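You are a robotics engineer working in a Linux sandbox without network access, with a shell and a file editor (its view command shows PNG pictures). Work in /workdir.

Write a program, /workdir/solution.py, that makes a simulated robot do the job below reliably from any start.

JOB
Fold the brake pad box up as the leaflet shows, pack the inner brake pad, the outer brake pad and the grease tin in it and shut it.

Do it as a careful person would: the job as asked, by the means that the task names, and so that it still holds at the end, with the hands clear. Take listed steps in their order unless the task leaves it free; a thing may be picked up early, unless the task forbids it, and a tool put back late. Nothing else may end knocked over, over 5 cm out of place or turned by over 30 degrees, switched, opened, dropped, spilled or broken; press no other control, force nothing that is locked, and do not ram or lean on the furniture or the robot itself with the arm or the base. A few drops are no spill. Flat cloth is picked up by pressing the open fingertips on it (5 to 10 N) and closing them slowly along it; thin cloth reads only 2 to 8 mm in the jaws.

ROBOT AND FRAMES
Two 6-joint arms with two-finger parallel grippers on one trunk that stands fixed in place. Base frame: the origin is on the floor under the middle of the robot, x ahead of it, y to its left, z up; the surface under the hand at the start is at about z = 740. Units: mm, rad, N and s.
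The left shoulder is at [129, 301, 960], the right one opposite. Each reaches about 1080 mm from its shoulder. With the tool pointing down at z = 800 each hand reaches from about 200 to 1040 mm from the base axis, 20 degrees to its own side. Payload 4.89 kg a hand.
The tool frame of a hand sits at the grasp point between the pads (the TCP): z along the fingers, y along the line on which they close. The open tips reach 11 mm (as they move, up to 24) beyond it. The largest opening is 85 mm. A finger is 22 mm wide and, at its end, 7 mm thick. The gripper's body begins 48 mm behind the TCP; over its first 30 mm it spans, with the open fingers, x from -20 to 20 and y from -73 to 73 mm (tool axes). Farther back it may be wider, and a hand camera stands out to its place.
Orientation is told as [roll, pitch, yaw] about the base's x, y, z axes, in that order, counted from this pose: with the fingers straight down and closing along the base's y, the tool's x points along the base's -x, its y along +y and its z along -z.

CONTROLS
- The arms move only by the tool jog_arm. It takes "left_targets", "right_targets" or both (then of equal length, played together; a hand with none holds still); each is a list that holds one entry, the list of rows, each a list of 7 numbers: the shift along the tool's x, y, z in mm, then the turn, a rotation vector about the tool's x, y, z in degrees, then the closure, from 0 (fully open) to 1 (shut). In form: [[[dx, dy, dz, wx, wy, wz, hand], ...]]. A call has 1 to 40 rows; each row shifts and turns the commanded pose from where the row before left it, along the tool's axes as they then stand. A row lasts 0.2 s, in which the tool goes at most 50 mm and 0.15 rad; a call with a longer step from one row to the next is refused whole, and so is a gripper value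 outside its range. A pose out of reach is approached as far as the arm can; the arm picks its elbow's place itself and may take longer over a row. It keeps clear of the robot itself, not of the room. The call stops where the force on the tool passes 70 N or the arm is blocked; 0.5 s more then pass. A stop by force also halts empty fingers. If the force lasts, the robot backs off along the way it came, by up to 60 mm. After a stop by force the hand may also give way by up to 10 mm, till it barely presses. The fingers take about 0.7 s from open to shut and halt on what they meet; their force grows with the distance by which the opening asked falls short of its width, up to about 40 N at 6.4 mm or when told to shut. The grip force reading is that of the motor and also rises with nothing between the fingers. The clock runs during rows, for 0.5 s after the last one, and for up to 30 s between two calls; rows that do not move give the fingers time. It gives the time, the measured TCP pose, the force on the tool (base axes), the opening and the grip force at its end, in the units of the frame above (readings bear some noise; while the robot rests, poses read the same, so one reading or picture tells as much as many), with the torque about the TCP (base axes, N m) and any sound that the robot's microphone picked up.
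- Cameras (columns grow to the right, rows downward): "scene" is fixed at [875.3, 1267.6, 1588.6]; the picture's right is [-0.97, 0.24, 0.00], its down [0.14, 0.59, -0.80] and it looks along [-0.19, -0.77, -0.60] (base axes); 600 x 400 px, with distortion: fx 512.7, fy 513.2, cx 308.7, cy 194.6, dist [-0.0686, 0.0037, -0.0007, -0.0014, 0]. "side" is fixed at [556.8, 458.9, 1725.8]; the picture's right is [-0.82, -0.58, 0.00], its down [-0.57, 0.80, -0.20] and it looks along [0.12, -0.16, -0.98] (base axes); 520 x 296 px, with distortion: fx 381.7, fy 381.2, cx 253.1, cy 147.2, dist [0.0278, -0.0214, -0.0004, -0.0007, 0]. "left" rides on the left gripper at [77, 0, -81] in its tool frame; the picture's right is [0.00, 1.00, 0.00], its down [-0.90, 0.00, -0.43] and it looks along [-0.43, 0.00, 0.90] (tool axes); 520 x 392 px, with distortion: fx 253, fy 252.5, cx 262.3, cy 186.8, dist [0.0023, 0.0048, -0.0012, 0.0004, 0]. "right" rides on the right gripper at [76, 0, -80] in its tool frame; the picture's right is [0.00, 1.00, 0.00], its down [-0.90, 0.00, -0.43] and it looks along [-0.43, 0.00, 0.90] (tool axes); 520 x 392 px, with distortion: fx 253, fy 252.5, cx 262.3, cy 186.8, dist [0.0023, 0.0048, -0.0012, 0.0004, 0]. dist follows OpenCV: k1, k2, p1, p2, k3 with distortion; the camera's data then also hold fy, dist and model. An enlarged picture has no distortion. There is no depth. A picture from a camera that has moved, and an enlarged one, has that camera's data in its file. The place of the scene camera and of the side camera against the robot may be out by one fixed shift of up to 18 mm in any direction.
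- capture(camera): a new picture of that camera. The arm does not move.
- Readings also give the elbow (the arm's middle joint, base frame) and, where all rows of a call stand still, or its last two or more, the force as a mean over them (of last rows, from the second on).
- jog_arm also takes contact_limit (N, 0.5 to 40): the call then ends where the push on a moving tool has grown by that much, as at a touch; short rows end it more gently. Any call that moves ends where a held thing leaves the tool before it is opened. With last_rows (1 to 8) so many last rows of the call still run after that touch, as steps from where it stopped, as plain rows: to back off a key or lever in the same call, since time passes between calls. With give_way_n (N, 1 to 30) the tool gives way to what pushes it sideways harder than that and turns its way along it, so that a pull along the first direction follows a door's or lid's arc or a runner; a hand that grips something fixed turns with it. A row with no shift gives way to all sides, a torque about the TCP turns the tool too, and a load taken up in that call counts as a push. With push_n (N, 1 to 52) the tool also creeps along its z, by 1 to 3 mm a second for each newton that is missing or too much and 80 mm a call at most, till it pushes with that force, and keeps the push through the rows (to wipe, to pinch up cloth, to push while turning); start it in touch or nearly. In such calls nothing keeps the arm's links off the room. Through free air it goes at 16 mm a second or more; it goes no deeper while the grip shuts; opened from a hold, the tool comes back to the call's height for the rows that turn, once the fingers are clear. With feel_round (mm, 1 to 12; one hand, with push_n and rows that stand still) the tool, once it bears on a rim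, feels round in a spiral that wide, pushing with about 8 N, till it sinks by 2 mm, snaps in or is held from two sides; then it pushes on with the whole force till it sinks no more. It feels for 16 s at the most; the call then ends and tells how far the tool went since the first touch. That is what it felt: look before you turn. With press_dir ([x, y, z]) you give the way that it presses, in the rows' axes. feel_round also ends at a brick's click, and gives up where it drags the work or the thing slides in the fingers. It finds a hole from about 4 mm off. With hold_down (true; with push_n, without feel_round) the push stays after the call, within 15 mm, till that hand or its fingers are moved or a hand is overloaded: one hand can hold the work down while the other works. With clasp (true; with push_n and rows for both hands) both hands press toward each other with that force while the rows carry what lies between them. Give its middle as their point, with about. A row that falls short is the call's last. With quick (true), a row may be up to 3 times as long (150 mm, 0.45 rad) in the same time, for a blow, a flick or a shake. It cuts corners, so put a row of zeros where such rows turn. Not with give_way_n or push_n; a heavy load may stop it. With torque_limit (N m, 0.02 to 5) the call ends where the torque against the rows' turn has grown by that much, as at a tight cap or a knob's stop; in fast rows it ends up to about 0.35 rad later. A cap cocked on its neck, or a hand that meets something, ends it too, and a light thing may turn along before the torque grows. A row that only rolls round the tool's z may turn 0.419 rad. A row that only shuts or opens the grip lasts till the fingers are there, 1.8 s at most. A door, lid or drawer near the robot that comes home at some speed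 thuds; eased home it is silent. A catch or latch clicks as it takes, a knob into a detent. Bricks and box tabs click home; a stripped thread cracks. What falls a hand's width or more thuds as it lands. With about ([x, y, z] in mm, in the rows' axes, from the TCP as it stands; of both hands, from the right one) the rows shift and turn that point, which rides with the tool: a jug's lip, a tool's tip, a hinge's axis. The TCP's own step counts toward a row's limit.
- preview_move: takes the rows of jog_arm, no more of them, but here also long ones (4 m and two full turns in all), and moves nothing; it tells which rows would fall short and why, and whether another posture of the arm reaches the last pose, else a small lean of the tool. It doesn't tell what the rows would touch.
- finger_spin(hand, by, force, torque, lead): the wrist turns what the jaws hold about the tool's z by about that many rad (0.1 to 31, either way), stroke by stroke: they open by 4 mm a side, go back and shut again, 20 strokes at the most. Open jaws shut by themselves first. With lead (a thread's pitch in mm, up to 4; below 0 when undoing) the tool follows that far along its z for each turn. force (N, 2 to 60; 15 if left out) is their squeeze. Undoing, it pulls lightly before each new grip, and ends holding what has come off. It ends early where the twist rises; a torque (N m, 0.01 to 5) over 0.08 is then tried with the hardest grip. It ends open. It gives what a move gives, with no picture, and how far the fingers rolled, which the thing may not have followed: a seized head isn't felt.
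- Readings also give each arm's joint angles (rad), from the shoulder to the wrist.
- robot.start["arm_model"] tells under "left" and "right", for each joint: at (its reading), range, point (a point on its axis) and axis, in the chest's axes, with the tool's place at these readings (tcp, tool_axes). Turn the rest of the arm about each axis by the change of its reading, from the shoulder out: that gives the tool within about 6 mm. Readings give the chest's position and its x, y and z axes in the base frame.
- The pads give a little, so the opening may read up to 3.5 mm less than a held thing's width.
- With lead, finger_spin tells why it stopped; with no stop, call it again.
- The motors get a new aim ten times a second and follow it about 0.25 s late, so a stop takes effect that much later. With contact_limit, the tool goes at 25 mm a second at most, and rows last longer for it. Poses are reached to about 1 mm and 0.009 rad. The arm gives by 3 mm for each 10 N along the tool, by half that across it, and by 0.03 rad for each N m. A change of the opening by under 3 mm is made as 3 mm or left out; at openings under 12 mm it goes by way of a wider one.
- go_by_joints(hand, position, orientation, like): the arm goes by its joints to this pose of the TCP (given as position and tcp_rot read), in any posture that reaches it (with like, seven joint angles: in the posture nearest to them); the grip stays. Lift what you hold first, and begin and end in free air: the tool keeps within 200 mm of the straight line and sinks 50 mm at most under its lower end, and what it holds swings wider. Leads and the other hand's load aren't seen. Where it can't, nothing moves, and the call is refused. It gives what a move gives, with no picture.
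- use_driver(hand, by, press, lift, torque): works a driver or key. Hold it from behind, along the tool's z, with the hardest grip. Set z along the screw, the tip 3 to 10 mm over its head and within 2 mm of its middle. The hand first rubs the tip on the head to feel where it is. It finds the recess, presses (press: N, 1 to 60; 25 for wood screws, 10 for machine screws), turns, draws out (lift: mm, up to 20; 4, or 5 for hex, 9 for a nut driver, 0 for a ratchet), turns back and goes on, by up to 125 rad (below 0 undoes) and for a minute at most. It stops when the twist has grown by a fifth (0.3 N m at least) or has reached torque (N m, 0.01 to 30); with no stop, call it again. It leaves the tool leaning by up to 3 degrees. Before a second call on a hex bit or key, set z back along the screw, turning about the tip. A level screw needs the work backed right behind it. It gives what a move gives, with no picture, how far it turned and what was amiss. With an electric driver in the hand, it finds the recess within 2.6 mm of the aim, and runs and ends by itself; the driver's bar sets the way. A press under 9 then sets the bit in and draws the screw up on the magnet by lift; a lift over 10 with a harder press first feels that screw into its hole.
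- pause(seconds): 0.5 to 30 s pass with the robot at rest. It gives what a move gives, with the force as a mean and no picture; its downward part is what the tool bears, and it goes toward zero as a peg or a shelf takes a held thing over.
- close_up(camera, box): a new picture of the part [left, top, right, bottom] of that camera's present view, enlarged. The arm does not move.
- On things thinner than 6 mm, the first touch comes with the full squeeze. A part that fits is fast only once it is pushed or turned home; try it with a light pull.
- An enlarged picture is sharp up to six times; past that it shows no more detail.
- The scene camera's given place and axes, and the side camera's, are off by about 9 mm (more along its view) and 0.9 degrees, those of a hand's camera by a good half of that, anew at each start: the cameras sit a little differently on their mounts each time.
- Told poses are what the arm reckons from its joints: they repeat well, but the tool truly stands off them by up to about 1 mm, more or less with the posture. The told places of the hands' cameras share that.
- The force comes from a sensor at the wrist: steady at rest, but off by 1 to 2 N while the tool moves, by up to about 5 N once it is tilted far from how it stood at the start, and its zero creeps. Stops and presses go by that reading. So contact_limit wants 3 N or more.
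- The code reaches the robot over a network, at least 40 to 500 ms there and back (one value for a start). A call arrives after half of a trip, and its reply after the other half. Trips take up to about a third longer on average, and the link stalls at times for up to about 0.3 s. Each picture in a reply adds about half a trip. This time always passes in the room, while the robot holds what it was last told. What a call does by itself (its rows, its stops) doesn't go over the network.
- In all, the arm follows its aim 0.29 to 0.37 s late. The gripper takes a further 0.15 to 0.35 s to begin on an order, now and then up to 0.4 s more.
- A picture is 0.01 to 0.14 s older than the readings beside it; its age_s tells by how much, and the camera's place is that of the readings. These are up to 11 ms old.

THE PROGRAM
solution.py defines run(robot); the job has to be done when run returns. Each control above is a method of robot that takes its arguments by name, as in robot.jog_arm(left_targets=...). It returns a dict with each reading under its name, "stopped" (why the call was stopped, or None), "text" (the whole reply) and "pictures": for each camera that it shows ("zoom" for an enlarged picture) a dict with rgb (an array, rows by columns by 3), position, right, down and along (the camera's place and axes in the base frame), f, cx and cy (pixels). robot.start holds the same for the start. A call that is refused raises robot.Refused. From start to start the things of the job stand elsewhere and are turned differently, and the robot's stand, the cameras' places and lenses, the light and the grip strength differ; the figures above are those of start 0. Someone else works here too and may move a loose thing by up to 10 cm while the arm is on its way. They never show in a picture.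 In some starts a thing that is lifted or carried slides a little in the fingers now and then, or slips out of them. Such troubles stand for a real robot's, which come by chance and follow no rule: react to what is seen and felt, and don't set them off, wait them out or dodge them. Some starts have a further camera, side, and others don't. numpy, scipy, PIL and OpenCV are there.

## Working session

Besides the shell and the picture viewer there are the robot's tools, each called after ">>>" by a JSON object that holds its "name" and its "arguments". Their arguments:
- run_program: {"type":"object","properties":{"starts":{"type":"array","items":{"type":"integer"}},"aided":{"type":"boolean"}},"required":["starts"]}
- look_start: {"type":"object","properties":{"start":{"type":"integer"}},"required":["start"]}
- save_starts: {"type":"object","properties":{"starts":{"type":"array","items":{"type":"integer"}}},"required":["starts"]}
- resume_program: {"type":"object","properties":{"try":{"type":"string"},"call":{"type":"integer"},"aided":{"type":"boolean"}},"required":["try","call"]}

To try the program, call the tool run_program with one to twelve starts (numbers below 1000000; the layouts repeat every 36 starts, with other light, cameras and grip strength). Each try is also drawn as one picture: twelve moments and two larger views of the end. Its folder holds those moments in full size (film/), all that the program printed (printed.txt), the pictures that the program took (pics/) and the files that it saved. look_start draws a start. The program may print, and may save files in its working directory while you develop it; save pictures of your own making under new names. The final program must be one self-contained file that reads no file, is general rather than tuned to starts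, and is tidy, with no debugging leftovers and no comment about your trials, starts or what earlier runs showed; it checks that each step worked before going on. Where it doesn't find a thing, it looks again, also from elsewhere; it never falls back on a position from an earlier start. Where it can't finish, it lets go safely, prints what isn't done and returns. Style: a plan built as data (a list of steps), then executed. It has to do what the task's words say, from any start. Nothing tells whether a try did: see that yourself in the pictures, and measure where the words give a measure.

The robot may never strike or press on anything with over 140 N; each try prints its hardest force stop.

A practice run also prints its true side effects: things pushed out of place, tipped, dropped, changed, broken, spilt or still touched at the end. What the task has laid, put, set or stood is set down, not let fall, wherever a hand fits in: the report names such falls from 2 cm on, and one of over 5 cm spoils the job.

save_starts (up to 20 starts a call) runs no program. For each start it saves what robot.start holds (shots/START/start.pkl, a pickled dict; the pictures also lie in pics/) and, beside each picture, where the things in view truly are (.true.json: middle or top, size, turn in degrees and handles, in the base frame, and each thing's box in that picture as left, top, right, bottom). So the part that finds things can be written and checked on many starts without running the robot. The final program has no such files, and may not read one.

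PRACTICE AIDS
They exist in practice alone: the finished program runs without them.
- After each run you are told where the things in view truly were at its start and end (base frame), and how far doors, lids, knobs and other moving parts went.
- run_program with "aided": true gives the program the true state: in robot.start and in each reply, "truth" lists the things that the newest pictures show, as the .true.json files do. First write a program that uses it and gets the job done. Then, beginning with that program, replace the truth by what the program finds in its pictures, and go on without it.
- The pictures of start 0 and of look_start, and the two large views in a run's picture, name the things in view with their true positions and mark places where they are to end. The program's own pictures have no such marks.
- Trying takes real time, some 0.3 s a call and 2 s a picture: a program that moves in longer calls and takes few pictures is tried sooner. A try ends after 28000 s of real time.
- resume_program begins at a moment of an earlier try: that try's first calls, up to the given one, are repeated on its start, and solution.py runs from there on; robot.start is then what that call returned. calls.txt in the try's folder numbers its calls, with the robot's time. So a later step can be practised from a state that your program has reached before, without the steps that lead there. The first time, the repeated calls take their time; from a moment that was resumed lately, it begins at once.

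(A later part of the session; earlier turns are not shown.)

```bash
cd /workdir; cat src/f_arms.py; sed -n 1,330p src/g_job.py
```

```text
# ---------------------------------------------------------------- moving the arms

def steps_to(start, moves):
    """Poses, one for each row, that lead through (tip, R, step) on straight lines."""
    poses, (p, R) = [], start
    for q, Q, step in moves:
        turn = turn_of(Q @ R.T)
        n = int(np.ceil(max(np.linalg.norm(q - p) / step, np.linalg.norm(turn) / ROW_TURN, 1) - 1e-6))
        poses += [(p + (q - p) * k, spin(turn * k) @ R) for k in np.arange(1, n + 1) / n]
        p, R = q, Q
    return poses


class Arms:
    """The two arms: what they were last told, what they read, and the rows that move them."""

    def __init__(self, robot):
        self.robot, self.reading = robot, robot.start
        self.aim = {hand: self.pose(hand) for hand in HANDS}
        self.closure = {hand: np.clip(1 - self.opening(hand) / FULL_OPENING, 0, 1) for hand in HANDS}
        self.zero = {hand: np.zeros(3) for hand in HANDS}
        self.clicks = 0

    def note(self, reading):
        self.reading = reading
        self.clicks += reading['text'].count('click')

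    def pose(self, hand):
        R = Rotation.from_euler('xyz', self.reading[hand + '_tcp_rot']).as_matrix() @ TOOL_DOWN
        return self.reading[hand + '_position'] + TIP * R[:, 2], R

    def opening(self, hand):
        return self.reading[hand + '_grip_width']

    def push(self, hand):
        """The force that the hand puts on what it touches."""
        return self.zero[hand] - self.reading[hand + '_contact_force']

    def posture(self, hand):
        return Posture(hand, *stack([self.pose(hand)]))

    def rows(self, hand, poses):
        rows, (tip, R) = [], self.aim[hand]
        for to, Q in poses:
            shift = (to - TIP * Q[:, 2] - tip + TIP * R[:, 2]) @ R
            rows.append([float(k) for k in (*shift, *turn_of(R.T @ Q), self.closure[hand])])
            tip, R = to, Q
        return rows

    def play(self, paths, limit=None):
        """Run the hands through their poses together; a touch harder than limit is trouble."""
        count = max(len(path) for path in paths.values())
        for i in range(0, count, 40):
            parts = {hand: (path + path[-1:] * count)[i:min(i + 40, count)] for hand, path in paths.items()}
            targets = {hand + '_targets': [self.rows(hand, part)] for hand, part in parts.items()}
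            self.note(self.robot.jog_arm(**targets, **({'contact_limit': limit} if limit else {})))
            self.aim.update({hand: part[-1] for hand, part in parts.items()})
            astray = any(np.linalg.norm(self.pose(hand)[0] - self.aim[hand][0])
                         > 12 + .7 * np.linalg.norm(self.push(hand)) for hand in parts)
            if self.reading['stopped'] or astray:
                self.aim = {hand: self.pose(hand) for hand in HANDS}
                raise Trouble(self.reading['stopped'] or 'an arm fell short of its aim')

    def go(self, hand, *moves, limit=None):
        self.play({hand: steps_to(self.aim[hand], moves)}, limit)

    def probe(self, hand, tip, R, limit):
        """Go slowly to a pose, or to the first touch on the way."""
        try:
            self.go(hand, (tip, R, 2.5), limit=limit)
        except Trouble:
            self.wait(.5)

    def nudge(self, hand, shift, step, limit=None):
        self.go(hand, (self.aim[hand][0] + shift, self.aim[hand][1], step), limit=limit)

    def open(self, hand, width):
        if abs(self.closure[hand] - (1 - width / FULL_OPENING)) > .01:
            self.closure[hand] = 1 - width / FULL_OPENING
            self.nudge(hand, np.zeros(3), 1)

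    def wait(self, seconds):
        self.note(self.robot.pause(seconds=seconds))

    def true_up(self, hand):
        """In free air: take out what the moves so far left over, and zero the force."""
        wanted, self.aim[hand] = self.aim[hand], self.pose(hand)
        self.play({hand: steps_to(self.aim[hand], [(*wanted, 10)]) + [wanted] * 2})
        self.zero[hand] = np.array(self.reading[hand + '_contact_force'], float)

    def settle(self, hand, push, along=None, rounds=3):
        """Creep till the hand pushes so, in all directions or along one; gives the shift of its aim."""
        start = self.aim[hand][0]
        for _ in range(rounds):
            give, missing = self.posture(hand).compliance(), push - self.push(hand)
            if along is not None:
                give, missing = along @ give @ along * np.eye(3), missing @ along * along
            if np.linalg.norm(missing) < 1 + np.linalg.norm(push) / 25:
                break
            self.nudge(hand, give @ missing, 4)
        return self.aim[hand][0] - start


# ---------------------------------------------------------------- the job

OVERVIEWS = [{'left': (vec(x, left, 1090), tool(-X, -X, lean)), 'right': (vec(x, right, 1090), tool(-X, -X, lean))}
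             for x, left, right, lean in ((480, 350, -150, 0), (560, 520, 100, 10), (560, 100, -320, 10))]
OVERDRAW = 1.2
# Where a camera best stands: on a cone of some angle about an axis of the box frame.
FROM_ABOVE, ASLANT, FROM_BEHIND, FROM_LOW = (Z, 0), (Z, 22), (vec(0, .7, 1), 0), (Z, 52)


class Job:
    def __init__(self, robot):
        self.robot, self.arms, self.room = robot, Arms(robot), Room()
        self.cameras = {name: Camera(5, .5) if name in HANDS else Camera(12, .9) for name in robot.start['pictures']}
        self.pressing, self.held = set(), {}
        self.creased, self.named, self.packed, self.done, self.tried = [], set(), [], [], []

    # ------------------------------------------------------------ getting about

    def route(self, hand, pose, winding=False):
        """A free way to the pose, or None; the other hand makes way if it has nothing to do."""
        arms, other = self.arms, OTHER[hand]

        def leg(start, goal):
            return plan_route(self.room, hand, start, goal, arms.posture(other).balls[0], self.held.get(hand), winding)

        def plan():
            direct = leg(arms.aim[hand], pose)
            if direct or hand in self.held:
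                return direct
            legs = leg(arms.aim[hand], REST[hand]), leg(REST[hand], pose)
            return legs[0] + legs[1] if all(legs) else None
        arms.aim[hand] = arms.pose(hand)
        near = between(Posture(hand, *stack([pose])).balls, arms.posture(other).balls)[0] < 30
        poses = None if near and self.is_idle(other) else plan()
        if poses is None and self.is_idle(other):
            self.part(other)
            poses = plan()
        return poses

    def follow(self, hand, poses):
        if poses is None:
            raise Trouble(f'the {hand} arm has no free way')
        if hand not in self.held:
            self.arms.closure[hand] = 1.
        self.arms.play({hand: poses})

    def travel(self, hand, pose):
        self.follow(hand, self.route(hand, pose) or self.route(hand, pose, winding=True))

    def part(self, hand):
        """Send a hand to its rest; where the arms bar each other's way, they first edge apart."""
        arms, room = self.arms, self.room
        for mover in 3 * (hand, OTHER[hand]):
            if self.is_idle(hand) and self.is_idle(mover):
                arms.aim[mover], other = arms.pose(mover), arms.posture(OTHER[mover]).balls[0]
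                poses = (plan_route(room, mover, arms.aim[mover], REST[mover], other)
                         or side_step(room, mover, arms.aim[mover], other))
                if poses:
                    self.follow(mover, poses)

    def is_idle(self, hand):
        return hand not in self.pressing and hand not in self.held and not self.is_resting(hand)

    def is_resting(self, hand):
        return np.linalg.norm(self.arms.pose(hand)[0] - REST[hand][0]) < 20

    def rest(self, hand):
        if not self.is_resting(hand):
            self.travel(hand, REST[hand])

    def approach(self, hand, pose, above=45, width=0):
        """Come down on a pose from above, stopping at any touch on the way."""
        if self.is_idle(OTHER[hand]):
            self.part(OTHER[hand])
        self.travel(hand, (pose[0] + above * Z, pose[1]))
        self.arms.open(hand, width)
        self.arms.true_up(hand)
        self.arms.go(hand, (*pose, 8), limit=6)

    def press_on(self, hand, pose, force):
        """Set a hand's fingertips down at the pose and bear on what is there."""
        self.approach(hand, (pose[0] + 6 * Z, pose[1]), above=50)
        self.pressing.add(hand)
        self.arms.nudge(hand, -8 * Z, 4)
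        self.arms.settle(hand, -force * Z, Z)
        if self.arms.push(hand)[2] > -force / 2 or abs(self.arms.pose(hand)[0][2] - pose[0][2]) > 6:
            raise Trouble(f'the {hand} hand came down at the wrong height')

    def lift_off(self, hand):
        if -self.arms.push(hand)[2] > 12:
            self.arms.settle(hand, -4 * Z, rounds=1)
        self.arms.go(hand, *[(self.arms.aim[hand][0] + up * Z, self.arms.aim[hand][1], step)
                             for up, step in ((8, 4), (60, 20))])
        self.pressing.discard(hand)

    def slide(self, contacts, places, force):
        """Draw something through the places with fingertips that bear on it."""
        def tips(place):
            return {hand: resting_on(place.to_base(spot), R) for hand, (spot, R) in contacts.items()}
        for hand in HANDS:
            if hand not in contacts:
                self.rest(hand)
        for hand, pose in tips(places[0]).items():
            self.press_on(hand, pose, force)
        for i in range(0, len(places) - 1, 2):
            start, end = tips(places[i]), tips(places[min(i + 2, len(places) - 1)])
            rows = int(max(np.linalg.norm(end[hand][0] - start[hand][0]) for hand in contacts) / 6) + 1
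            self.arms.play({hand: [(self.arms.aim[hand][0] + (end[hand][0] - start[hand][0]) * (k + 1) / rows, R)
                                   for k in range(rows)] for hand, (_, R) in contacts.items()})
            for hand in contacts:
                if np.hypot(*self.arms.push(hand)[:2]) > force + 4:
                    raise Trouble('the slide met something')
                self.arms.settle(hand, -force * Z, Z, rounds=1)
        for hand in contacts:
            self.lift_off(hand)

    # ------------------------------------------------------------ looking

    def capture(self, camera):
        picture = self.robot.capture(camera=camera)['pictures'][camera]
        return View(picture, self.cameras[camera], [self.arms.posture(hand).balls[0] for hand in HANDS])

    def go_look(self, hands, points, distance, cost=None, others=None):
        """Take one of these hands to where it sees the points well; gives that hand."""
        middle, ways = points.mean(0), []
        for hand in hands:
            def price(eyes, Rs):
                return angle_to(Rs, self.arms.pose(hand)[1]) / 20 + (cost(eyes, Rs) if cost else slant(eyes - middle, Z) / 2)
            idle = len(hands) > 1 and self.is_idle(OTHER[hand])
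            other = RESTING[OTHER[hand]] if idle else self.arms.posture(OTHER[hand]).balls
            balls = other if others is None else np.concatenate([other, others])
            ways += [(*way, hand) for way in viewpoints(self.room, hand, points, balls, distance, price)]
        for _, pose, hand in sorted(ways, key=lambda way: -way[0]):
            if len(hands) > 1 and self.is_idle(OTHER[hand]):
                self.rest(OTHER[hand])
            poses = self.route(hand, pose)
            if poses:
                self.follow(hand, poses)
                return hand
        raise Trouble('no hand can get a view')

    def box_points(self):
        return self.room.card()[1::7]

    def see_box(self, view, guesses=(), unsure=(), least=.75):
        """Update the box's place and the unsure creases from a view; gives how far it has moved."""
        room = self.room
        found = sight_box(view, room.box, [room.angles, *guesses], self.creased, unsure)
        if found.share < least:
            raise Trouble("the box isn't seen where it should be")
        moved = np.linalg.norm(found.place.to_base(RIMS['floor']) - room.box.to_base(RIMS['floor']), axis=-1).max()
        room.box = found.place
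        room.angles.update({name: found.angles[name] for name in unsure})
        return moved

    def look_at_box(self, hands=HANDS, guesses=(), unsure=(), sight=FROM_ABOVE):
        """Find the box with a hand's camera, from other sides and from farther off if need be."""
        box, (axis, slope), eyes_before = self.room.box, sight, []
        for distance, least in ((340, .85), (380, .85), (430, .75), (480, .6)):
            def cost(eyes, Rs):
                return abs(slant(eyes - box.origin, box.axes @ axis) - slope) / 2 + sum(
                    np.maximum(200 - np.linalg.norm(eyes - eye, axis=1), 0) / 5 for eye in eyes_before)
            view = self.capture(self.go_look(hands, self.box_points(), distance, cost))
            try:
                return self.see_box(view, guesses, unsure, least)
            except Trouble:
                eyes_before.append(view.position)
        raise Trouble("the box isn't found")

    def survey(self):
        """Find the blank, the table, the leaflet and the three things."""
        for poses in [{}] + OVERVIEWS:
            for hand, pose in poses.items():
                self.travel(hand, pose)
            if self.take_in({name: self.capture(name) for name in self.cameras}):
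                return
        raise Trouble("the blank, the table, the leaflet and the parts aren't all seen")

    def take_in(self, views):
        room, near = self.room, [views[hand] for hand in HANDS]
        fixed = [view for name, view in views.items() if name not in HANDS]
        rough, score = max((find_blank([view]) for view in views.values()), key=lambda match: match[1])
        box = max((sight_box(view, rough, [FLAT]) for view in near), key=lambda sighting: sighting.share)
        if score < .6 or box.share < .6:
            return False
        for view in fixed:
            view.camera.error = np.zeros(6)
            apparent = sight_box(view, box.place, [FLAT]).place
            view.camera.error[:3] = (box.place.origin - apparent.origin) @ view.told_axes
            fit_outline([view] + near, box.place, FLAT, cameras=[view.camera])
        table, table_score = find_table([views['scene']] + near, box.place)
        leaflet, leaflet_score = find_leaflet(views['scene'], table)
        if table_score < .3 or leaflet_score < .1:
            return False
        room.box, room.table, room.leaflet = box.place, table, leaflet
        for solid, names in ((PAD, (INNER, OUTER)), (TIN, (GREASE,))):
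            places = []
            for view in [views['scene']] + list(views.values()):
                for place in self.spot(view, solid, table.origin, 500):
                    if all(np.linalg.norm(place.origin - known.origin) > 42 for known in places):
                        places.append(place)
            room.things.update(zip(names, places))
        return len(room.things) == len(SOLIDS)

    def spot(self, view, solid, middle, half):
        """Places on the table or in the box at which the view shows such a thing, but for packed ones."""
        room = self.room
        ignored = [room.leaflet.to_base(LEAFLET_CORNERS)]
        berths = [room.box.to_base(BERTHS[name][0]) for name in self.packed]
        return [place for place in spot_things(view, solid, middle * (1, 1, 0) + TABLE_Z * Z, half, ignored)
                if room.from_table_edge(place.origin) > 10
                and all(np.linalg.norm(place.origin - berth) > 25 for berth in berths)]

    def look_at_thing(self, name):
        """Find a thing exactly, near where it was or else wherever a camera shows one."""
        room, solid = self.room, SOLIDS[name]

        def leads():
            yield room.things[name].origin, 220
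            if solid is PAD and name not in self.named:
                yield room.things[name].origin, 220
            yield room.things[name].origin, 380
            for camera in self.cameras.keys() - set(HANDS):
                for hand in HANDS:
                    self.rest(hand)
                for place in self.spot(self.capture(camera), solid, room.table.origin, 500):
                    yield place.origin, 260
            for x in (0, -280, 280):
                yield room.table.to_base(x * X), 450
        for middle, distance in leads():
            around = middle + raised([distance * .3 * heading(t)[:2] for t in range(0, 360, 45)], 0)
            hand = self.go_look(HANDS, around, distance)
            view = self.capture(hand)
            places = self.spot(view, solid, middle, int(.8 * distance))
            for place in sorted(places, key=lambda place: np.linalg.norm(place.origin - middle)):
                in_box = (abs(room.box.to_local(place.origin)[:2]) < (91, 74)).all()
                place, score = sight_thing(view, solid, Place(place.origin + in_box * CARD * Z, place.yaw))
                if score > .55 and (solid is TIN or self.name_pad(hand, view, place) == name):
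                    room.things[name] = place
                    return
        raise Trouble(f"the {name} isn't found")

    def name_pad(self, hand, view, place):
        """Read a pad's label in a close-up and note its place under that name."""
        uv = view.project(np.concatenate(placed(PAD, place)))
        box = np.clip([*(uv.min(0) - 6), *(uv.max(0) + 6)], 0, np.tile(view.seen.shape[::-1], 2))
        zoom = self.robot.close_up(camera=hand, box=[int(k) for k in box])['pictures']['zoom']
        name, lead = read_label(View(zoom, self.cameras[hand], []), place)
        things, other = self.room.things, OUTER if name == INNER else INNER
        if lead < .04 or name in self.packed:
            return None
        if other in things and not self.named and (np.linalg.norm(things[other].origin - place.origin)
                                                   < np.linalg.norm(things[name].origin - place.origin)):
            things[other] = things[name]
        things[name], self.named = place, {INNER, OUTER}
        return name

    def calibrate(self):
        """Learn how the hands' cameras sit, from views of the flat blank from several sides."""
        room, views = self.room, []
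        for hand in HANDS:
            self.rest(OTHER[hand])
            before = []

            def cost(eyes, Rs):
                return slant(eyes - room.box.origin, Z) / 4 - np.min([
                    np.minimum(angle_to(Rs, R), 150) / 4 + np.minimum(np.linalg.norm(eyes - eye, axis=1), 250) / 12
                    for eye, R in before] or [0], axis=0)
            for _ in range(3):
                views.append(self.capture(self.go_look([hand], self.box_points(), 340, cost)))
                before.append((views[-1].position, self.arms.pose(hand)[1]))
        self.see_box(views[-1])
        cameras = [self.cameras[hand] for hand in HANDS]
        found = fit_outline(views, room.box, FLAT, cameras=cameras, reaches=(18, 12, 5, 3))
        if found.share < .85:
            for camera in cameras:
                camera.error = np.zeros(6)
            raise Trouble("the views of the blank don't agree")
        for camera in cameras:
            camera.known = True
        room.box = found.place

    # ------------------------------------------------------------ making room

    def choosers(self):
        """The ways to do each of the steps that are still to come."""
        angles, choosers = dict(self.room.angles), [Shutter()]
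        for step in PLAN:
            if step.fold and step.name not in self.done:
                choosers.append(Chooser(step.fold, angles))
                angles.update(step.leaves)
        return choosers

    def make_room(self):
        """Slide the box to where both hands reach all that is left to do, and clear the table around it."""
        room, choosers, slides = self.room, self.choosers(), 0
        for _ in range(14):
            goal = work_place(room, choosers, 2 + 2 * slides, [0] if self.packed else range(-45, 46, 15))
            slid, turned = way_of_box(room.box, goal)
            card = card_points(room.angles)
            swept = np.concatenate([place.to_base(card[card[:, 2] < 25][::2]) for place in slid + turned])
            fingers = goal.to_base(footing(choosers))
            shift, turn = np.linalg.norm(goal.origin - room.box.origin), abs(wrap(goal.yaw - room.box.yaw))
            in_way = [name for name, thing in room.things.items()
                      if nearest(thing_balls(name, thing), fingers) < 43
                      or nearest(thing_balls(name, thing), swept) < (35 if shift or turn else 20)]
            if in_way:
                name = max(in_way, key=lambda name: best_grasp(room, name, room.things[name]))
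                self.clear_away(name, np.concatenate([points + radius * heading(t) for t in range(0, 360, 60)
                                                      for points, radius in ((swept[::2], 25), (fingers, 34))]))
            elif shift or turn:
                self.slide_box(*((slid[:8], False) if shift > 30 or not turn else (turned, True)))
                slides += shift < 175
            else:
                return
        raise Trouble("the box doesn't get to its place")

    def slide_box(self, places, turning):
        """The fingers creep on the card as they draw it, so they go farther than the box is to."""
        room, start, end = self.room, places[0], places[-1]
        beyond = start.moved(*(OVERDRAW * (end.origin - start.origin))[:2], OVERDRAW * (end.yaw - start.yaw))
        drawn = way_of_box(start, beyond)[turning]
        self.slide(box_presses(room, drawn, turning, self.packed), drawn, 30 if self.packed else 15)
        room.box = end
        self.look_at_box()

    def clear_away(self, name, keep_off):
        """Set a thing down off these points, unless it turns out to lie elsewhere."""
```

```bash
cd /workdir; sed -n 331,660p src/g_job.py
```

```text
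        was = self.room.things[name].origin
        self.look_at_thing(name)
        if np.linalg.norm(self.room.things[name].origin - was) < 30:
            self.draw_near(name)
            hand, grasp, pose = clearing(self.room, name, keep_off)
            self.pick_up(name, hand, grasp)
            self.set_down(hand, pose)

    def draw_near(self, name):
        """Slide a thing that can't be grasped where it lies."""
        for _ in range(4):
            if best_grasp(self.room, name, self.room.things[name]) > 4:
                return
            contacts, places = thing_slide(self.room, name)
            self.slide(contacts, places, 9 if SOLIDS[name] is PAD else 6)
            self.room.things[name] = places[-1]
            self.look_at_thing(name)
        raise Trouble(f'the {name} stays out of reach')

    # ------------------------------------------------------------ folding

    def perform(self, hand, actions, shift=0):
        """Carry out a fold's actions while the other hand holds the box.

        shift is how far from its seen place the card was felt to be; it is given back.
        """
        arms, box = self.arms, self.room.box
        give = arms.posture(hand).compliance()

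        def path(moves):
            return [(box.to_base(tip) + shift + give @ box.axes @ push, box.axes @ R, step) for tip, R, step, push in moves]
        for kind, group in itertools.groupby(actions, type):
            action, *more = group
            if kind is Move:
                arms.go(hand, *path([action] + more))
            elif kind is Sweep:
                arms.go(hand, *path(action.moves), limit=12)
            elif kind is Lift:
                shift = self.lift_edge(hand, action)
            elif kind is Shove:
                self.shove(hand, action.end, shift)
            elif kind is Seat:
                for _ in range(3):
                    self.perform(hand, action.moves, shift)
                    if arms.clicks >= 2:
                        break
            elif kind is Dwell:
                arms.wait(action.seconds)
            elif kind is Brace:
                arms.settle(OTHER[hand], box.axes @ action.push)
            elif kind is Feel:
                along = None if action.along is None else box.axes @ action.along
                shift = shift + arms.settle(hand, box.axes @ action.push, along)
                if np.linalg.norm(shift) > 10:
                    raise Trouble("the finger doesn't meet the card where it should")
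            elif kind is Press:
                arms.settle(hand, box.axes @ action.push, Z)
                arms.wait(action.seconds)
                if not action.low < box.to_local(arms.pose(hand)[0])[2] < action.high:
                    raise Trouble("the fold doesn't go home")
        return shift

    def lift_edge(self, hand, lift):
        """Gives how far from its seen place the edge was felt."""
        arms, box = self.arms, self.room.box
        out, touch = box.axes @ lift.out, box.to_base(moves_of(lift.moves)[-1].tip)
        for _ in range(4):
            shift = self.perform(hand, lift.moves)
            felt = (arms.pose(hand)[0] - touch) @ out * out
            self.perform(hand, lift.rise, shift)
            if -arms.push(hand) @ out > lift.hold:
                self.perform(hand, lift.rest, shift)
                return felt
            arms.nudge(hand, 22 * out, 8)
        raise Trouble('the edge keeps slipping off the finger')

    def shove(self, hand, end, shift):
        """The finger lifts a little as it pushes, so that the tabs ride over the floor."""
        arms, box = self.arms, self.room.box
        give, arms.clicks = arms.posture(hand).compliance(), 0
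        for _ in range(16):
            _, back, up = arms.push(hand) @ box.axes
            if box.to_local(arms.pose(hand)[0] - shift)[1] < end:
                if back > -4:
                    raise Trouble('the inner wall has slipped from the finger')
                return
            if back < -32:
                break
            arms.nudge(hand, -2.5 * box.axes[:, 1] + give @ Z * np.clip(-.15 * back - up, -4, 6), 1.5)
        raise Trouble('the inner wall jams')

    def choose(self, chooser, wanted=4):
        """The best way to do a step here; the box is moved first if none has the wanted margin."""
        room = self.room
        if min(chooser.best(room, room.box)[0], on_table(room, room.box, [chooser])) < wanted:
            self.make_room()
        way = chooser.best(room, room.box, tried=self.tried)
        if way[0] < 0:
            raise Trouble('the hands have no room for this step')
        return way[1:]

    def crease(self, step):
        room = self.room
        hand, actions, hold = self.choose(Chooser(step.fold, room.angles))
        holder = OTHER[hand]
        self.tried.append((hand, tuple(actions[0].R[:, 0])))
        self.press_on(holder, room.box.pose(hold), 15)
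        if self.look_at_box([hand]) > 12:
            raise Trouble('the box has been moved')
        self.creased += [name for name in step.leaves if name not in self.creased]
        self.approach(hand, room.box.pose(actions[0][:2]))
        self.pressing.add(hand)
        self.perform(hand, actions[1:])
        self.pressing.discard(hand)
        before, room.angles = room.angles, {**room.angles, **step.leaves}
        self.rest(hand)
        self.lift_off(holder)
        self.look_at_box([holder], [before], step.wanted, step.sight)

    # ------------------------------------------------------------ packing and shutting

    def pick_up(self, name, hand, grasp):
        arms = self.arms
        self.rest(OTHER[hand])
        self.approach(hand, grasp, width=GRASP_OPENING)
        arms.open(hand, 0)
        if not 40 < arms.opening(hand) < 50:
            arms.open(hand, GRASP_OPENING)
            raise Trouble(f"the {name} isn't in the jaws")
        self.held[hand] = name
        arms.nudge(hand, (CARRY_HEIGHT + 30 * (grasp[0][2] > TABLE_Z)) * Z, 8)

    def check_grip(self, hand):
        if not 40 < self.arms.opening(hand) < 50:
            raise Trouble(f'the {self.held[hand]} has left the jaws')

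    def let_down(self, hand, tip, R):
        """Lower what a hand holds till it stands with its foot at the tip's height, and let go."""
        arms = self.arms
        arms.true_up(hand)
        self.check_grip(hand)
        arms.probe(hand, tip - 2 * Z, R, 5)
        if arms.pose(hand)[0][2] > tip[2] + 13:
            raise Trouble(f'the {self.held[hand]} meets something on its way down')
        self.check_grip(hand)
        arms.open(hand, arms.opening(hand) + 7)
        self.room.things[self.held.pop(hand)] = Place(tip + Z, bearing(R[:, 0]))
        arms.nudge(hand, 70 * Z, 12)

    def set_down(self, hand, pose):
        self.travel(hand, (pose[0] + CARRY_HEIGHT * Z, pose[1]))
        self.let_down(hand, *pose)

    def pack(self, name):
        room, arms = self.room, self.arms
        self.look_at_thing(name)
        self.draw_near(name)
        way = packing(room, name, {hand: grasps(room, name, room.things[name], hand) for hand in HANDS})
        if way is None:
            raise Trouble(f'no hand reaches both the {name} and its place in the box')
        hand, grasp, doorstep, berth = way
        self.pick_up(name, hand, grasp)
        self.travel(hand, room.box.pose(doorstep))
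        stops = [doorstep[0] * (1, 1, 0) + 80 * Z, berth[0] + 80 * Z, berth[0]]
        crossing = Posture(hand, *room.box.pose(stack([(tip, berth[1]) for tip in stops]))).balls
        watcher = self.go_look([OTHER[hand]], self.box_points(), 340, others=crossing)
        if self.see_box(self.capture(watcher)) > 15:
            raise Trouble('the box has been moved')
        self.check_grip(hand)
        (tip, _), (low, R) = arms.pose(hand), room.box.pose(berth)
        arms.go(hand, *[(over * (1, 1, 0) + (TABLE_Z + CROSS_HEIGHT) * Z, R, step) for over, step in ((tip, 12), (low, 25))])
        self.let_down(hand, low - Z, R)
        arms.go(hand, (tip + 45 * Z, R, 25))
        place, score = sight_thing(self.capture(watcher), SOLIDS[name], Place(low, bearing(R[:, 0])))
        if score < .4:
            raise Trouble(f"the {name} isn't seen in its place in the box")
        del room.things[name]
        self.packed.append(name)

    def shut(self):
        room, arms = self.room, self.arms
        self.look_at_box()
        swinger, = self.choose(Shutter(), 0)
        tucker = OTHER[swinger]
        self.rest(swinger)
        self.approach(tucker, room.box.pose(FLAP_WAIT[:2]))
        self.pressing.add(tucker)
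        self.approach(swinger, room.box.pose(LID_WAIT[:2]), above=20)
        self.pressing.add(swinger)
        if self.see_box(self.capture(tucker)) > 10:
            raise Trouble('the box has been moved')

        def path(moves):
            return [room.box.pose(move[:3]) for move in moves]
        arms.go(tucker, *path(BACKSTOP))
        arms.go(swinger, *path(LID_SWING), limit=10)
        arms.go(tucker, *path(FLAP_REACH))
        arms.play({swinger: [move[:2] for move in path(LID_TUCK)], tucker: [move[:2] for move in path(FLAP_TUCK)]}, 20)
        arms.go(tucker, *path([flap_finger(-130, 70)]))
        arms.go(swinger, *path(LID_PRESS), limit=8)
        arms.wait(6)
        self.lift_off(swinger)
        self.pressing.clear()
        before, room.angles = room.angles, {**room.angles, **SHUT}
        self.look_at_box(guesses=[before], unsure=SHUT, sight=FROM_LOW)
        if room.angles['back wall'] + room.angles['lid'] < 174:
            raise Trouble('the lid stands ajar')

    # ------------------------------------------------------------ trouble

    def back_off(self):
        """Take the load off both hands and draw them up out of the work."""
        arms = self.arms
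        self.pressing.clear()
        for hand in sorted(HANDS, key=lambda hand: np.linalg.norm(arms.push(hand))):
            tip, R = arms.pose(hand)
            if hand in self.held and not 40 < arms.opening(hand) < 50:
                self.room.things[self.held.pop(hand)] = Place(tip * (1, 1, 0) + TABLE_Z * Z, bearing(R[:, 0]))
            if tip[2] < TABLE_Z + 80:
                with contextlib.suppress(Trouble):
                    arms.go(hand, (tip, R, 4), (tip + (TABLE_Z + 85 - tip[2]) * Z, R, 12))

    def let_go(self):
        """Get out of the work, and set down on the table what is held."""
        self.back_off()
        for hand, name in list(self.held.items()):
            pose = parking(self.room, name, hand, self.arms.pose(hand), self.room.card())[1]
            if pose is None:
                raise Trouble(f'there is no free place for the {name}')
            self.set_down(hand, pose)

    def recover(self, step):
        """Get clear, and see how the box now lies and how far the step's creases have come."""
        self.let_go()
        if self.room.table is not None:
            unsure = [name for name in {**step.leaves, **step.wanted} if name in self.creased]
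            self.look_at_box(HANDS, [{**self.room.angles, **step.leaves}], unsure, step.sight)

    def leave(self):
        self.let_go()
        for hand in HANDS:
            self.rest(hand)


# ---------------------------------------------------------------- the plan

Step = namedtuple('Step', 'name do wanted fold leaves sight', defaults=({}, None, {}, FROM_ABOVE))
SHUT = {'back wall': 88, 'lid': 92, 'flap': 85}


def folding(name, fold_, leaves, wanted, sight=ASLANT):
    """A step that makes a fold, the angles that it should leave, and the ranges that count as done."""
    step = Step(name, lambda job: job.crease(step), wanted, fold_, leaves, sight)
    return step


def side_up(s):
    side = SIDE_NAME[s]
    return folding(f'fold up the {side}side', side_fold(s),
                   {side + 'side': 95, side + 'front ear': -44, side + 'back ear': -44}, {side + 'side': (84, 112)})


def ears_in(s):
    side = SIDE_NAME[s]
    return folding(f'fold in the {side}ears', ear_fold(s), {side + 'side': 92, side + 'front ear': 87, side + 'back ear': 87},
                   {side + 'side': (82, 105), side + 'front ear': (65, 125), side + 'back ear': (65, 125)})


def wing_in(s):
    wing = SIDE_NAME[s] + 'wing'
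    return folding(f"fold the lid's {wing}", wing_fold(s), {wing: 96}, {wing: (92, 110)})


def pack_step(name):
    return Step(f'pack the {name}', lambda job: job.pack(name))


PLAN = [
    Step('find the blank and the parts', Job.survey),
    Step('slide the blank within reach', Job.make_room),
    Step("learn how the hands' cameras sit", Job.calibrate),
    side_up(-1), side_up(1), ears_in(-1), ears_in(1),
    folding('fold up the front wall and roll it over the ears', front_fold(),
            {'front wall': 90, 'wall top': 90, 'inner wall': 90}, {'front wall': (82, 100)}),
    wing_in(-1), wing_in(1),
    folding("fold the lid's flap", flap_fold(), {'flap': 60}, {'flap': (44, 80)}, FROM_BEHIND),
    folding('crease the lid', lid_lift(), {'lid': 18}, {'lid': (11, 45)}, FROM_BEHIND),
    folding('raise the back wall', back_fold(), {'back wall': 33, 'lid': 20}, {'back wall': (20, 70)}, FROM_BEHIND),
    Step('make sure of room for shutting', lambda job: job.choose(Shutter(), 10)),
    pack_step(INNER), pack_step(OUTER), pack_step(GREASE),
    Step('shut the lid and tuck in its flap', Job.shut, {'back wall': (80, 100), 'lid': (83, 105)},
         leaves=SHUT, sight=FROM_LOW),
]
ATTEMPTS = 5


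def carry_out(job, step):
    """Try a step till it is seen to have worked; gives what went wrong last, or None."""
    job.tried.clear()
    for _ in range(ATTEMPTS):
        try:
            step.do(job)
            amiss = [name for name, (low, high) in step.wanted.items() if not low <= job.room.angles[name] <= high]
            if not amiss:
                return None
            reason = ', '.join(f'the {name} stands at {job.room.angles[name]:.0f} degrees' for name in amiss)
        except (Trouble, job.robot.Refused) as trouble:
            reason = str(trouble)
            with contextlib.suppress(Trouble, job.robot.Refused):
                job.recover(step)
        print(f'{step.name}: {reason}')
    return reason


def run(robot):
    job = Job(robot)
    for step in PLAN:
        if carry_out(job, step):
            print('Not done:', '; '.join(left.name for left in PLAN if left.name not in job.done))
            break
        job.done.append(step.name)
    else:
        print('The box is folded, packed and shut.')
    with contextlib.suppress(Trouble, robot.Refused):
        job.leave()
```

```bash
cd /workdir; cat lg.sh sm.sh st.sh; ./sm.sh 74; ls runs/074_start16; W=260 ./lg.sh 74_16 400 420
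```

```text
#!/bin/bash
# lg.sh run[_startN] [from to]: the log without moves, or all of it between two calls
r=${1%%_*}; s=${1#*_}; [ "$s" = "$1" ] && s='*' || s=start$s
f=$(ls -d /workdir/runs/$(printf %03d $r)_$s | head -1)/log.txt
if [ -z "$2" ]; then grep -v '^\[[0-9 ]*\]      ' $f; else awk -v a=$2 -v b=$3 '{n=substr($1,2)+0} n>=a&&n<=b' $f; fi | sed 's/  */ /g; s/\[ /[/g; s/ \]/]/g; s/the commanded pose.*//; s/(the readings.*//' | cut -c1-${W:-230}
#!/bin/bash
# sm.sh run: troubles and the last sighting of each start
for d in /workdir/runs/$(printf %03d $1)_*; do echo "== $(basename $d)"; grep -E "TROUBLE|why|Traceback|Error|REFUSED|END|SOUND.*(thud|crack)" $d/log.txt | sed 's/  */ /g; s/\[ /[/g' | cut -c1-${W:-200} | head -${N:-12}; grep "see share" $d/log.txt | tail -1 | sed 's/  */ /g' | cut -c1-260; done
#!/bin/bash
# st.sh run_start step [lines]: the moves of a step
r=${1%%_*}; f=/workdir/runs/$(printf %03d $r)_start${1#*_}/log.txt
awk -v s="===== $2 " 'index($0,"=====")&&on{exit} index($0,s){on=1} on' $f | sed 's/  */ /g; s/\[ /[/g; s/ \]/]/g; s/ w 0$//; s/^\[\([0-9]*\) [0-9]*\]/\1/; s/ left / L/; s/ right / R/; s/ other.*//; s/ tip//; s/ push//' | cut -c1-${W:-150} | tail -n +${4:-1} | head -${3:-40}
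== 074_start13
[506 1248] END cpu 35
[505 1242] see share 1.00 moved 3.0 box [ 581.6 -213.9] 50.7 err [1.2 0.2] -0.3 | fw=90/89? wt=90/90 iw=90/90 bw=89/87 lid=91/94 flap=85/85 ls=93/91 lfe=87/90 lbe=87/89 lw=97/95 rs=95/91? rfe=89/90? rbe=91/89 rw=99/95
== 074_start15
[462 1195] END cpu 43
[461 1190] see share 0.99 moved 1.1 box [670.3 304.6] 171.1 err [-0.2 -0.6] 0.1 | fw=90/89? wt=90/89 iw=90/90 bw=88/87 lid=90/95 flap=85/84 ls=94/91 lfe=88/90? lbe=87/89 lw=96/94 rs=95/91 rfe=87/90? rbe=87/89 rw=98/95
== 074_start16
[412 1068] SOUND heard: thud
[412 1068] TROUBLE stopped in row 15 (left hand): the held thing left the tool; the comma ['<lambda>', 'pack', 'travel', 'follow', 'play']
[412 1068] why ['stopped in row 15 (left hand): the held thing left the tool; the commanded pose is now the measured one'] gap [359.]
[503 1300] END cpu 40
[502 1295] see share 1.00 moved 1.1 box [557.2 179.7] 305.5 err [-0.2 -0.8] -0.5 | fw=90/89 wt=90/88 iw=90/91 bw=88/87? lid=92/95 flap=85/84 ls=93/90 lfe=91/90 lbe=91/89 lw=98/94 rs=94/91? rfe=87/90 rbe=87/89? rw=96/93
== 074_start17
[492 1168] END cpu 37
[491 1164] see share 0.99 moved 2.5 box [572.1 188.5] 145.6 err [1.3 1.4] -0.4 | fw=92/89? wt=90/89 iw=90/90 bw=95/87 lid=84/93 flap=84/86 ls=93/91 lfe=87/90 lbe=87/89 lw=94/93 rs=96/91? rfe=87/90? rbe=87/89 rw=100/95
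== 074_start18
[401 941] TROUBLE stopped in row 6 (left hand): the force on the tool changed by as much ['pack', 'pick_up', 'approach', 'go', 'play']
[401 941] why ["stopped in row 6 (left hand): the force on the tool changed by as much as was asked; the commanded pose now lies on the row's line, as far along as the tool got"] gap [448.]
[467 1091] END cpu 31
[466 1087] see share 1.00 moved 3.4 box [589.1 204.1] 132.3 err [-0.7 -0.8] 0.3 | fw=91/89 wt=90/90 iw=90/89 bw=89/87 lid=91/94 flap=85/85 ls=95/91? lfe=91/90? lbe=84/89 lw=94/93? rs=96/90 rfe=88/90 rbe=87/89 rw=98/94
== 074_start19
[415 1087] TROUBLE the outer brake pad isn't in the jaws ['run', 'carry_out', 'carry_out', '<lambda>', 'pack', 'pick_up']
[494 1282] END cpu 30
[493 1278] see share 0.99 moved 2.2 box [605.9 156.5] 149.4 err [-0.7 1.3] 0.4 | fw=90/89? wt=90/89 iw=90/90? bw=93/87 lid=87/94 flap=85/86 ls=90/92 lfe=87/90 lbe=87/89 lw=95/94 rs=96/92? rfe=92/90? rbe=89/89 rw=98/95
== 074_start20
[18 39] TROUBLE stopped in row 6 (left hand): the force on the tool changed by as much ['clear_away', 'pick_up', 'approach', 'go', 'play']
[18 39] why ["stopped in row 6 (left hand): the force on the tool changed by as much as was asked; the commanded pose now lies on the row's line, as far along as the tool got"] gap [418.]
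[34 77] TROUBLE stopped in row 8 (left hand): the held thing left the tool; the comman ['clear_away', 'set_down', 'travel', 'follow', 'play']
[34 77] why ['stopped in row 8 (left hand): the held thing left the tool; the commanded pose is now the measured one'] gap [242.]
[46 108] TROUBLE stopped in row 6 (left hand): the held thing left the tool; the comman ['clear_away', 'set_down', 'travel', 'follow', 'play']
[46 108] why ['stopped in row 6 (left hand): the held thing left the tool; the commanded pose is now the measured one'] gap [204.]
[499 1396] END cpu 56
[498 1389] see share 0.99 moved 0.7 box [468.8 115.1] 285.3 err [-0.4 -1.1] -0.7 | fw=90/89? wt=90/88 iw=90/91? bw=90/87 lid=89/95 flap=85/84 ls=94/92 lfe=92/90? lbe=88/89 lw=99/96 rs=94/90 rfe=87/90 rbe=87/89 rw=98/96
== 074_start21
[505 1300] END cpu 38
[504 1294] see share 1.00 moved 2.7 box [582.1 162.1] 335.3 err [ 1.4 -0.3] 0.3 | fw=90/89? wt=90/88 iw=90/91? bw=92/87 lid=87/93 flap=84/86 ls=97/91 lfe=89/90 lbe=88/89 lw=97/95 rs=94/91 rfe=92/90? rbe=88/89 rw=98/94
calls.txt
cap001.pkl
cap002.pkl
cap003.pkl
cap004.pkl
cap007.pkl
cap023.pkl
cap053.pkl
cap070.pkl
cap073.pkl
cap075.pkl
cap077.pkl
cap080.pkl
cap082.pkl
cap084.pkl
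cap091.pkl
cap117.pkl
cap125.pkl
cap149.pkl
cap158.pkl
cap175.pkl
cap183.pkl
cap200.pkl
cap208.pkl
cap249.pkl
cap258.pkl
cap285.pkl
cap293.pkl
cap316.pkl
cap324.pkl
cap344.pkl
cap351.pkl
cap370.pkl
cap378.pkl
cap391.pkl
cap394.pkl
cap404.pkl
cap416.pkl
cap419.pkl
cap429.pkl
cap437.pkl
cap440.pkl
cap450.pkl
cap458.pkl
cap461.pkl
cap470.pkl
cap478.pkl
cap482.pkl
cap490.pkl
cap502.pkl
film
film.png
log.txt
pics
printed.txt
solution.py
state00.pkl
state01.pkl
state02.pkl
state03.pkl
state04.pkl
state05.pkl
state06.pkl
state07.pkl
state08.pkl
state09.pkl
state10.pkl
state11.pkl
state12.pkl
state13.pkl
state14.pkl
state15.pkl
state16.pkl
state17.pkl
[400 1040] left 1 tip [107.4 460.2 18.4] aim [106.7 460.3 13.] push [1.7 1.9 -10.2] other [-1.1 -0.6 1.3] w 0
[401 1042] left 6 tip [90.8 436.6 18.4] aim [89.3 435.8 13.] push [-1.7 -2.2 -8.9] other [-0.9 -0.7 1.] w 0
[402 1044] left 5 tip [89.8 435.3 72.2] aim [89.3 435.8 73.] push [-0.3 -0.2 0.5] other [-1. -0.9 1.1] w 0
[404 1047] sight_thing [960.7 359.3 740.] 102.0 score 0.86 from [959.7 360.3 740.] 100.0
[405 1047] label ('inner brake pad', np.float32(0.5503862))
[405 1047] thing inner brake pad [960.7 359.3 740.] 102.0 err [-0.3 0.3] 0.0
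[406 1054] left 28 tip [87.1 431. 43.2] aim [86.7 430.4 44.] push [-0.4 0.3 0.5] other [-0.8 -0.9 0.8] w 0
[407 1056] left 1 tip [86.8 431.1 43.3] aim [86.7 430.4 44.] push [-0.4 -0.1 0.5] other [-1.3 -0.8 1.] w 62
[408 1057] left 3 tip [86.8 429.9 44.7] aim [86.7 430.4 44.] push [-0.3 0.3 0.8] other [-1.1 -0.7 1.2] w 62
[409 1060] left 6 tip [86.8 430.2 -0.8] aim [86.7 430.4 -1.] push [-0. 0.1 -0.8] other [-1. -1. 1.3] w 62
[410 1062] left 1 tip [86.8 430.2 -0.7] aim [86.7 430.4 -1.] push [-0.3 -0.4 -0.6] other [-0.6 -0.5 1.5] w 45
[411 1064] left 4 tip [86.7 430.4 28.8] aim [86.7 430.4 29.] push [0.5 -0.7 2.2] other [-1.2 -0.9 1.1] w 45
[412 1068] SOUND heard: thud
[412 1068] TROUBLE stopped in row 15 (left hand): the held thing left the tool; the comma ['<lambda>', 'pack', 'travel', 'follow', 'play']
[412 1068] why ['stopped in row 15 (left hand): the held thing left the tool; 
[412 1068] left at [634.7 39.2 811.] local [159.5 -20.7 71.] z [0.0, -0.0, -1.0] roll [122.] slack [249.] push [0. -0.3 -0.4]
[412 1068] right at [379.4 -369.8 1080.8] local [345.8 -465.4 340.8] z [-0.0, -0.0, -1.0] roll [-15.] slack [25.] push [-0.8 0.3 1.9]
[413 1069] left 3 tip [159.1 -20.6 85.2] aim [159.5 -20.7 85.] push [0.7 -0.5 -0.8] other [-0.8 -0.4 1.4] w 0
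[416 1078] see share 0.99 moved 2.3 box [557.3 181.2] 305.5 err [-1.4 0.1] -0.5 | fw=90/89 wt=90/88 iw=90/91 bw=27/30 lid=20/22 flap=59/50 ls=93/90? lfe=91/90? lbe=91/88? lw=98/94 rs=94/91 rfe=87/90 rbe=87/86 rw=96/93
[419 1086] sight_thing [640.7 50.2 740.] 43.0 score 0.88 from [640.7 51.2 740.] 40.0
[420 1086] label ('inner brake pad', np.float32(0.51664674))
[420 1086] thing inner brake pad [640.7 50.2 740.] 43.0 err [-1.3 -0.8] 1.0
```

```bash
cd /workdir; cat src/z_dev.py; cat x.sh; sed -n 1,80p dev/x*.py 2>/dev/null; ls dev tmp | head -80
```

```text
# ================================================================ DEV HOOK
import pickle as _pk, time as _time, traceback as _tb, base64 as _b64
np.set_printoptions(suppress=True, precision=1, linewidth=200)
_RESUME = None
_STOP = None
#@@
_N = {'left lid wing': 'left wing', 'right lid wing': 'right wing', 'lid flap': 'flap'}
class _Rob:
    def __init__(s, robot):
        s.r = robot; s.start = robot.start; s.Refused = robot.Refused; s.n = 0; s.t = robot.start['t']; s.truth = {}; s.f = open('log.txt', 'w'); s.caps = 0
        s.note(robot.start)
    def log(s, *a): print(f'[{s.n} {s.t:.0f}]', *a, file=s.f, flush=True)
    def note(s, r):
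        s.t = r.get('t', s.t); s.fresh = set()
        for t in r.get('truth') or []:
            k = t['name'].replace('brake pad box ', ''); k = _N.get(k, k); s.truth[k] = t; s.fresh.add(k)
        for l in r.get('text', '').split('\n'):
            if 'sound' in l.lower() or 'heard' in l.lower(): s.log('SOUND', l)
    def __getattr__(s, name):
        def call(**kw):
            try: r = getattr(s.r, name)(**kw)
            except s.Refused as e: s.n += 1; s.log('REFUSED', e); raise
            s.n += 1; s.note(r); return r
        return call
def _pl(p): return None if p is None else (p.origin.tolist(), float(p.yaw))
def _lp(p): return None if p is None else Place(np.array(p[0]), p[1])
def _state(j):
    r = j.room
    return dict(box=_pl(r.box), table=_pl(r.table), leaflet=_pl(r.leaflet), angles={k: float(v) for k, v in r.angles.items()}, things={k: _pl(v) for k, v in r.things.items()},
                cams={k: (c.error.tolist(), None if c.table_colour is None else c.table_colour.tolist()) for k, c in j.cameras.items()}, creased=list(j.creased), named=list(j.named), packed=list(j.packed), done=list(j.done),
                aim={h: (j.arms.aim[h][0].tolist(), j.arms.aim[h][1].tolist()) for h in HANDS}, closure={h: float(v) for h, v in j.arms.closure.items()}, zero={h: v.tolist() for h, v in j.arms.zero.items()}, n=j.robot.n)
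def _load(j, d):
    r = j.room; r.box, r.table, r.leaflet = _lp(d['box']), _lp(d['table']), _lp(d['leaflet']); r.angles = d['angles']; r.things = {k: _lp(v) for k, v in d['things'].items()}
    j.cameras = {}
    for k, (e, c) in d['cams'].items():
        j.cameras[k] = Camera(5, .5) if k in HANDS else Camera(12, .9); j.cameras[k].error = np.array(e); j.cameras[k].table_colour = None if c is None else np.array(c, np.float32)
    for h in HANDS: j.cameras[h].known = len(d['done']) > 2
    j.creased, j.named, j.packed, j.done = d['creased'], set(d['named']), d['packed'], d['done']
    j.arms.aim = {h: (np.array(a), np.array(b)) for h, (a, b) in d['aim'].items()}; j.arms.closure = d['closure']; j.arms.zero = {h: np.array(v) for h, v in d['zero'].items()}; j.robot.n = d['n']
def _truebox(R):
    t = R.truth.get('brake pad box')
    if not t: return None
    return Place(vec(*t['centre'][:2], 740), t['yaw'])
def _cmp(j):
    R, r = j.robot, j.room; t = _truebox(R); s = f'box {r.box.origin[:2]} {r.box.yaw:.1f}'
    if t: s += f' err {t.to_local(r.box.origin)[:2]} {wrap(r.box.yaw - t.yaw):.1f}'
    return s + ' | ' + ' '.join(f"{''.join(w[0] for w in k.split()) if ' ' in k else k}={r.angles[k]:.0f}" + (f"/{R.truth[k]['now']:.0f}" + '?' * (k not in R.fresh) if k in R.truth else '') for k in PANELS
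                                if k in j.creased or abs(R.truth.get(k, {}).get('now', 0)) > 3)
def _wrap(cls, name, after=None, before=None):
    old = getattr(cls, name)
    def new(self, *a, **k):
        if before: before(self, *a, **k)
        out = old(self, *a, **k)
        if after: after(self, out, *a, **k)
        return out
    setattr(cls, name, new)
def _cap(j, view, camera):
    R = j.robot; R.caps += 1; p = dict(view.picture); p['rgb'] = cv2.imencode('.png', p['rgb'])[1].tobytes()
    _pk.dump(dict(picture=p, camera=camera, state=_state(j), balls=[j.arms.posture(h).balls[0] for h in HANDS], truth={k: R.truth[k] for k in R.truth}, fresh=R.fresh, poses={h: j.arms.pose(h) for h in HANDS}), open(f'cap{R.n:03d}.pkl', 'wb'))
_wrap(Job, 'capture', _cap)
_wrap(Job, 'see_box', lambda j, out, *a, **k: j.robot.log(f'see share {_LAST[0].share:.2f} moved {out:.1f}', _cmp(j)))
def _thing(j, out, name):
    p, t = j.room.things[name], j.robot.truth.get(name)
    j.robot.log('thing', name, p.origin, round(p.yaw, 1), *(['err', p.origin[:2] - t['centre'][:2], round((p.yaw - t['yaw'] + 90) % 180 - 90, 1)] if t else []))
_wrap(Job, 'look_at_thing', _thing)
_wrap(Job, 'slide', None, lambda j, c, places, f: j.robot.log('slide', list(c), f, places[0].origin[:2], round(places[0].yaw), '->', places[-1].origin[:2], round(places[-1].yaw)))
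_JOB = [None]; _LAST = [None]
def _play(a, out, paths, limit=None):
    j = _JOB[0]; b = j.room.box
    for h in paths:
        tip = a.pose(h)[0]
        if b is not None and tip[2] < 830: j.robot.log('    ', h, len(paths[h]), 'tip', b.to_local(tip), 'aim', b.to_local(a.aim[h][0]), 'push', a.push(h) @ b.axes, 'other', a.push(OTHER[h]) @ b.axes, f'w {a.opening(h):.0f}')
_wrap(Arms, 'play', _play)
def _logged(name, show):
    old = globals()[name]
    def new(*a, **k):
        t0 = _time.process_time(); out = old(*a, **k); show(out, _time.process_time() - t0, *a); return out
    globals()[name] = new
def _sb(out, dt, *a): _LAST[0] = out; (out.share < .8 or dt > 4) and _JOB[0].robot.log(f'  sight_box share {out.share:.2f} cpu {dt:.1f}')
_logged('sight_box', _sb)
_logged('sight_thing', lambda out, dt, v, s, p: _JOB[0].robot.log(f'  sight_thing {out[0].origin} {out[0].yaw:.1f} score {out[1]:.2f} from {p.origin} {p.yaw:.1f}'))
_logged('read_label', lambda out, dt, *a: _JOB[0].robot.log('  label', out))
_logged('work_place', lambda out, dt, *a: _JOB[0].robot.log('  work_place', out, f'cpu {dt:.1f}'))
_init = Trouble.__init__
def _tr(self, *a):
    _init(self, *a); j = _JOB[0]
    if not j or 'changed by as much' in a[0] and 'probe' in [f.name for f in _tb.extract_stack()]: return
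    j.robot.log('TROUBLE', a[0][:70], [f.name for f in _tb.extract_stack()[-7:-1] if f.name != 'new'])
    if 'fell short' in a[0] or 'stopped in' in a[0]:
        P = {h: j.arms.posture(h) for h in HANDS}
        j.robot.log('   why', [l[:200] for l in j.arms.reading['text'].split('\n') if ':' not in l[:28] and 'joints allow' not in l][:3], 'gap', between(P['left'].balls, P['right'].balls).round())
        for h in HANDS: j.robot.log('   ', h, 'at', j.arms.pose(h)[0], 'local', j.room.box and j.room.box.to_local(j.arms.pose(h)[0]), 'z', j.arms.pose(h)[1][:, 2].round(2).tolist(), 'roll', P[h].roll.round(), 'slack', P[h].slack.round(), 'push', j.arms.push(h))
Trouble.__init__ = _tr
_jobinit = Job.__init__
def _ji(self, robot):
    _jobinit(self, robot); _JOB[0] = self
    if _RESUME: _load(self, _RESUME)
Job.__init__ = _ji
_carry = carry_out
class _Stop(Exception): pass
def carry_out(job, step):
    if step.name in job.done:
        job.done.remove(step.name); job.done.sort(key=[s.name for s in PLAN].index); return None
    i = [s.name for s in PLAN].index(step.name); R = job.robot
    if _STOP is not None and i > _STOP: raise _Stop
    _pk.dump(_state(job), open(f'state{i:02d}.pkl', 'wb')); R.log('=====', i, step.name)
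    out = _carry(job, step)
    if i == 0 and job.room.table: R.log('table', job.room.table, 'leaflet', job.room.leaflet, job.room.things, _cmp(job))
    if i == 2: R.log('cams', {h: job.cameras[h].error for h in HANDS}, _cmp(job))
    return out
_run = run
def run(robot):
    R = _Rob(robot)
    try: _run(R)
    except _Stop: pass
    except Exception: R.log(_tb.format_exc()); print(_tb.format_exc()[-900:])
    R.log('END cpu', round(_time.process_time()))
#!/bin/bash
# run stdin with the sources and the capture helpers
cd /workdir; cat src/[a-g]_*.py tmp/capl.py - > tmp/x$$.py; python tmp/x$$.py "$@"; rm tmp/x$$.py
dev:
e1.py
e10.py
e11.py
e12.py
e13.py
e14.py
e15.py
e16.py
e17.py
e18.py
e19.py
e2.py
e20.py
e21.py
e22.py
e23.py
e24.py
e25.py
e26.py
e27.py
e28.py
e3.py
e4.py
e5.py
e6.py
e7.py
e8.py
e9.py
kin.py
lib.py
mk.sh

tmp:
a.png
b.png
boxposes.json
capl.py
col.py
dry.out
dry.py
e.py
e1.py
e2.py
e3.py
e4.py
e5.py
e6.py
front_exp.py
geo.py
lay.py
leaf.png
lift_exp.py
o0.txt
o1.txt
ov.py
p1.py
p2.py
p3.py
rect.py
sc0.png
sc1.png
sc2.png
scene.pkl
scene0.pkl
scene1.pkl
seetest.py
sil.py
sub.py
t.py
t1.py
top.py
top0.png
top1.png
two.sh
v1.py
v2.py
v3.py
v4.py
v5.py
```

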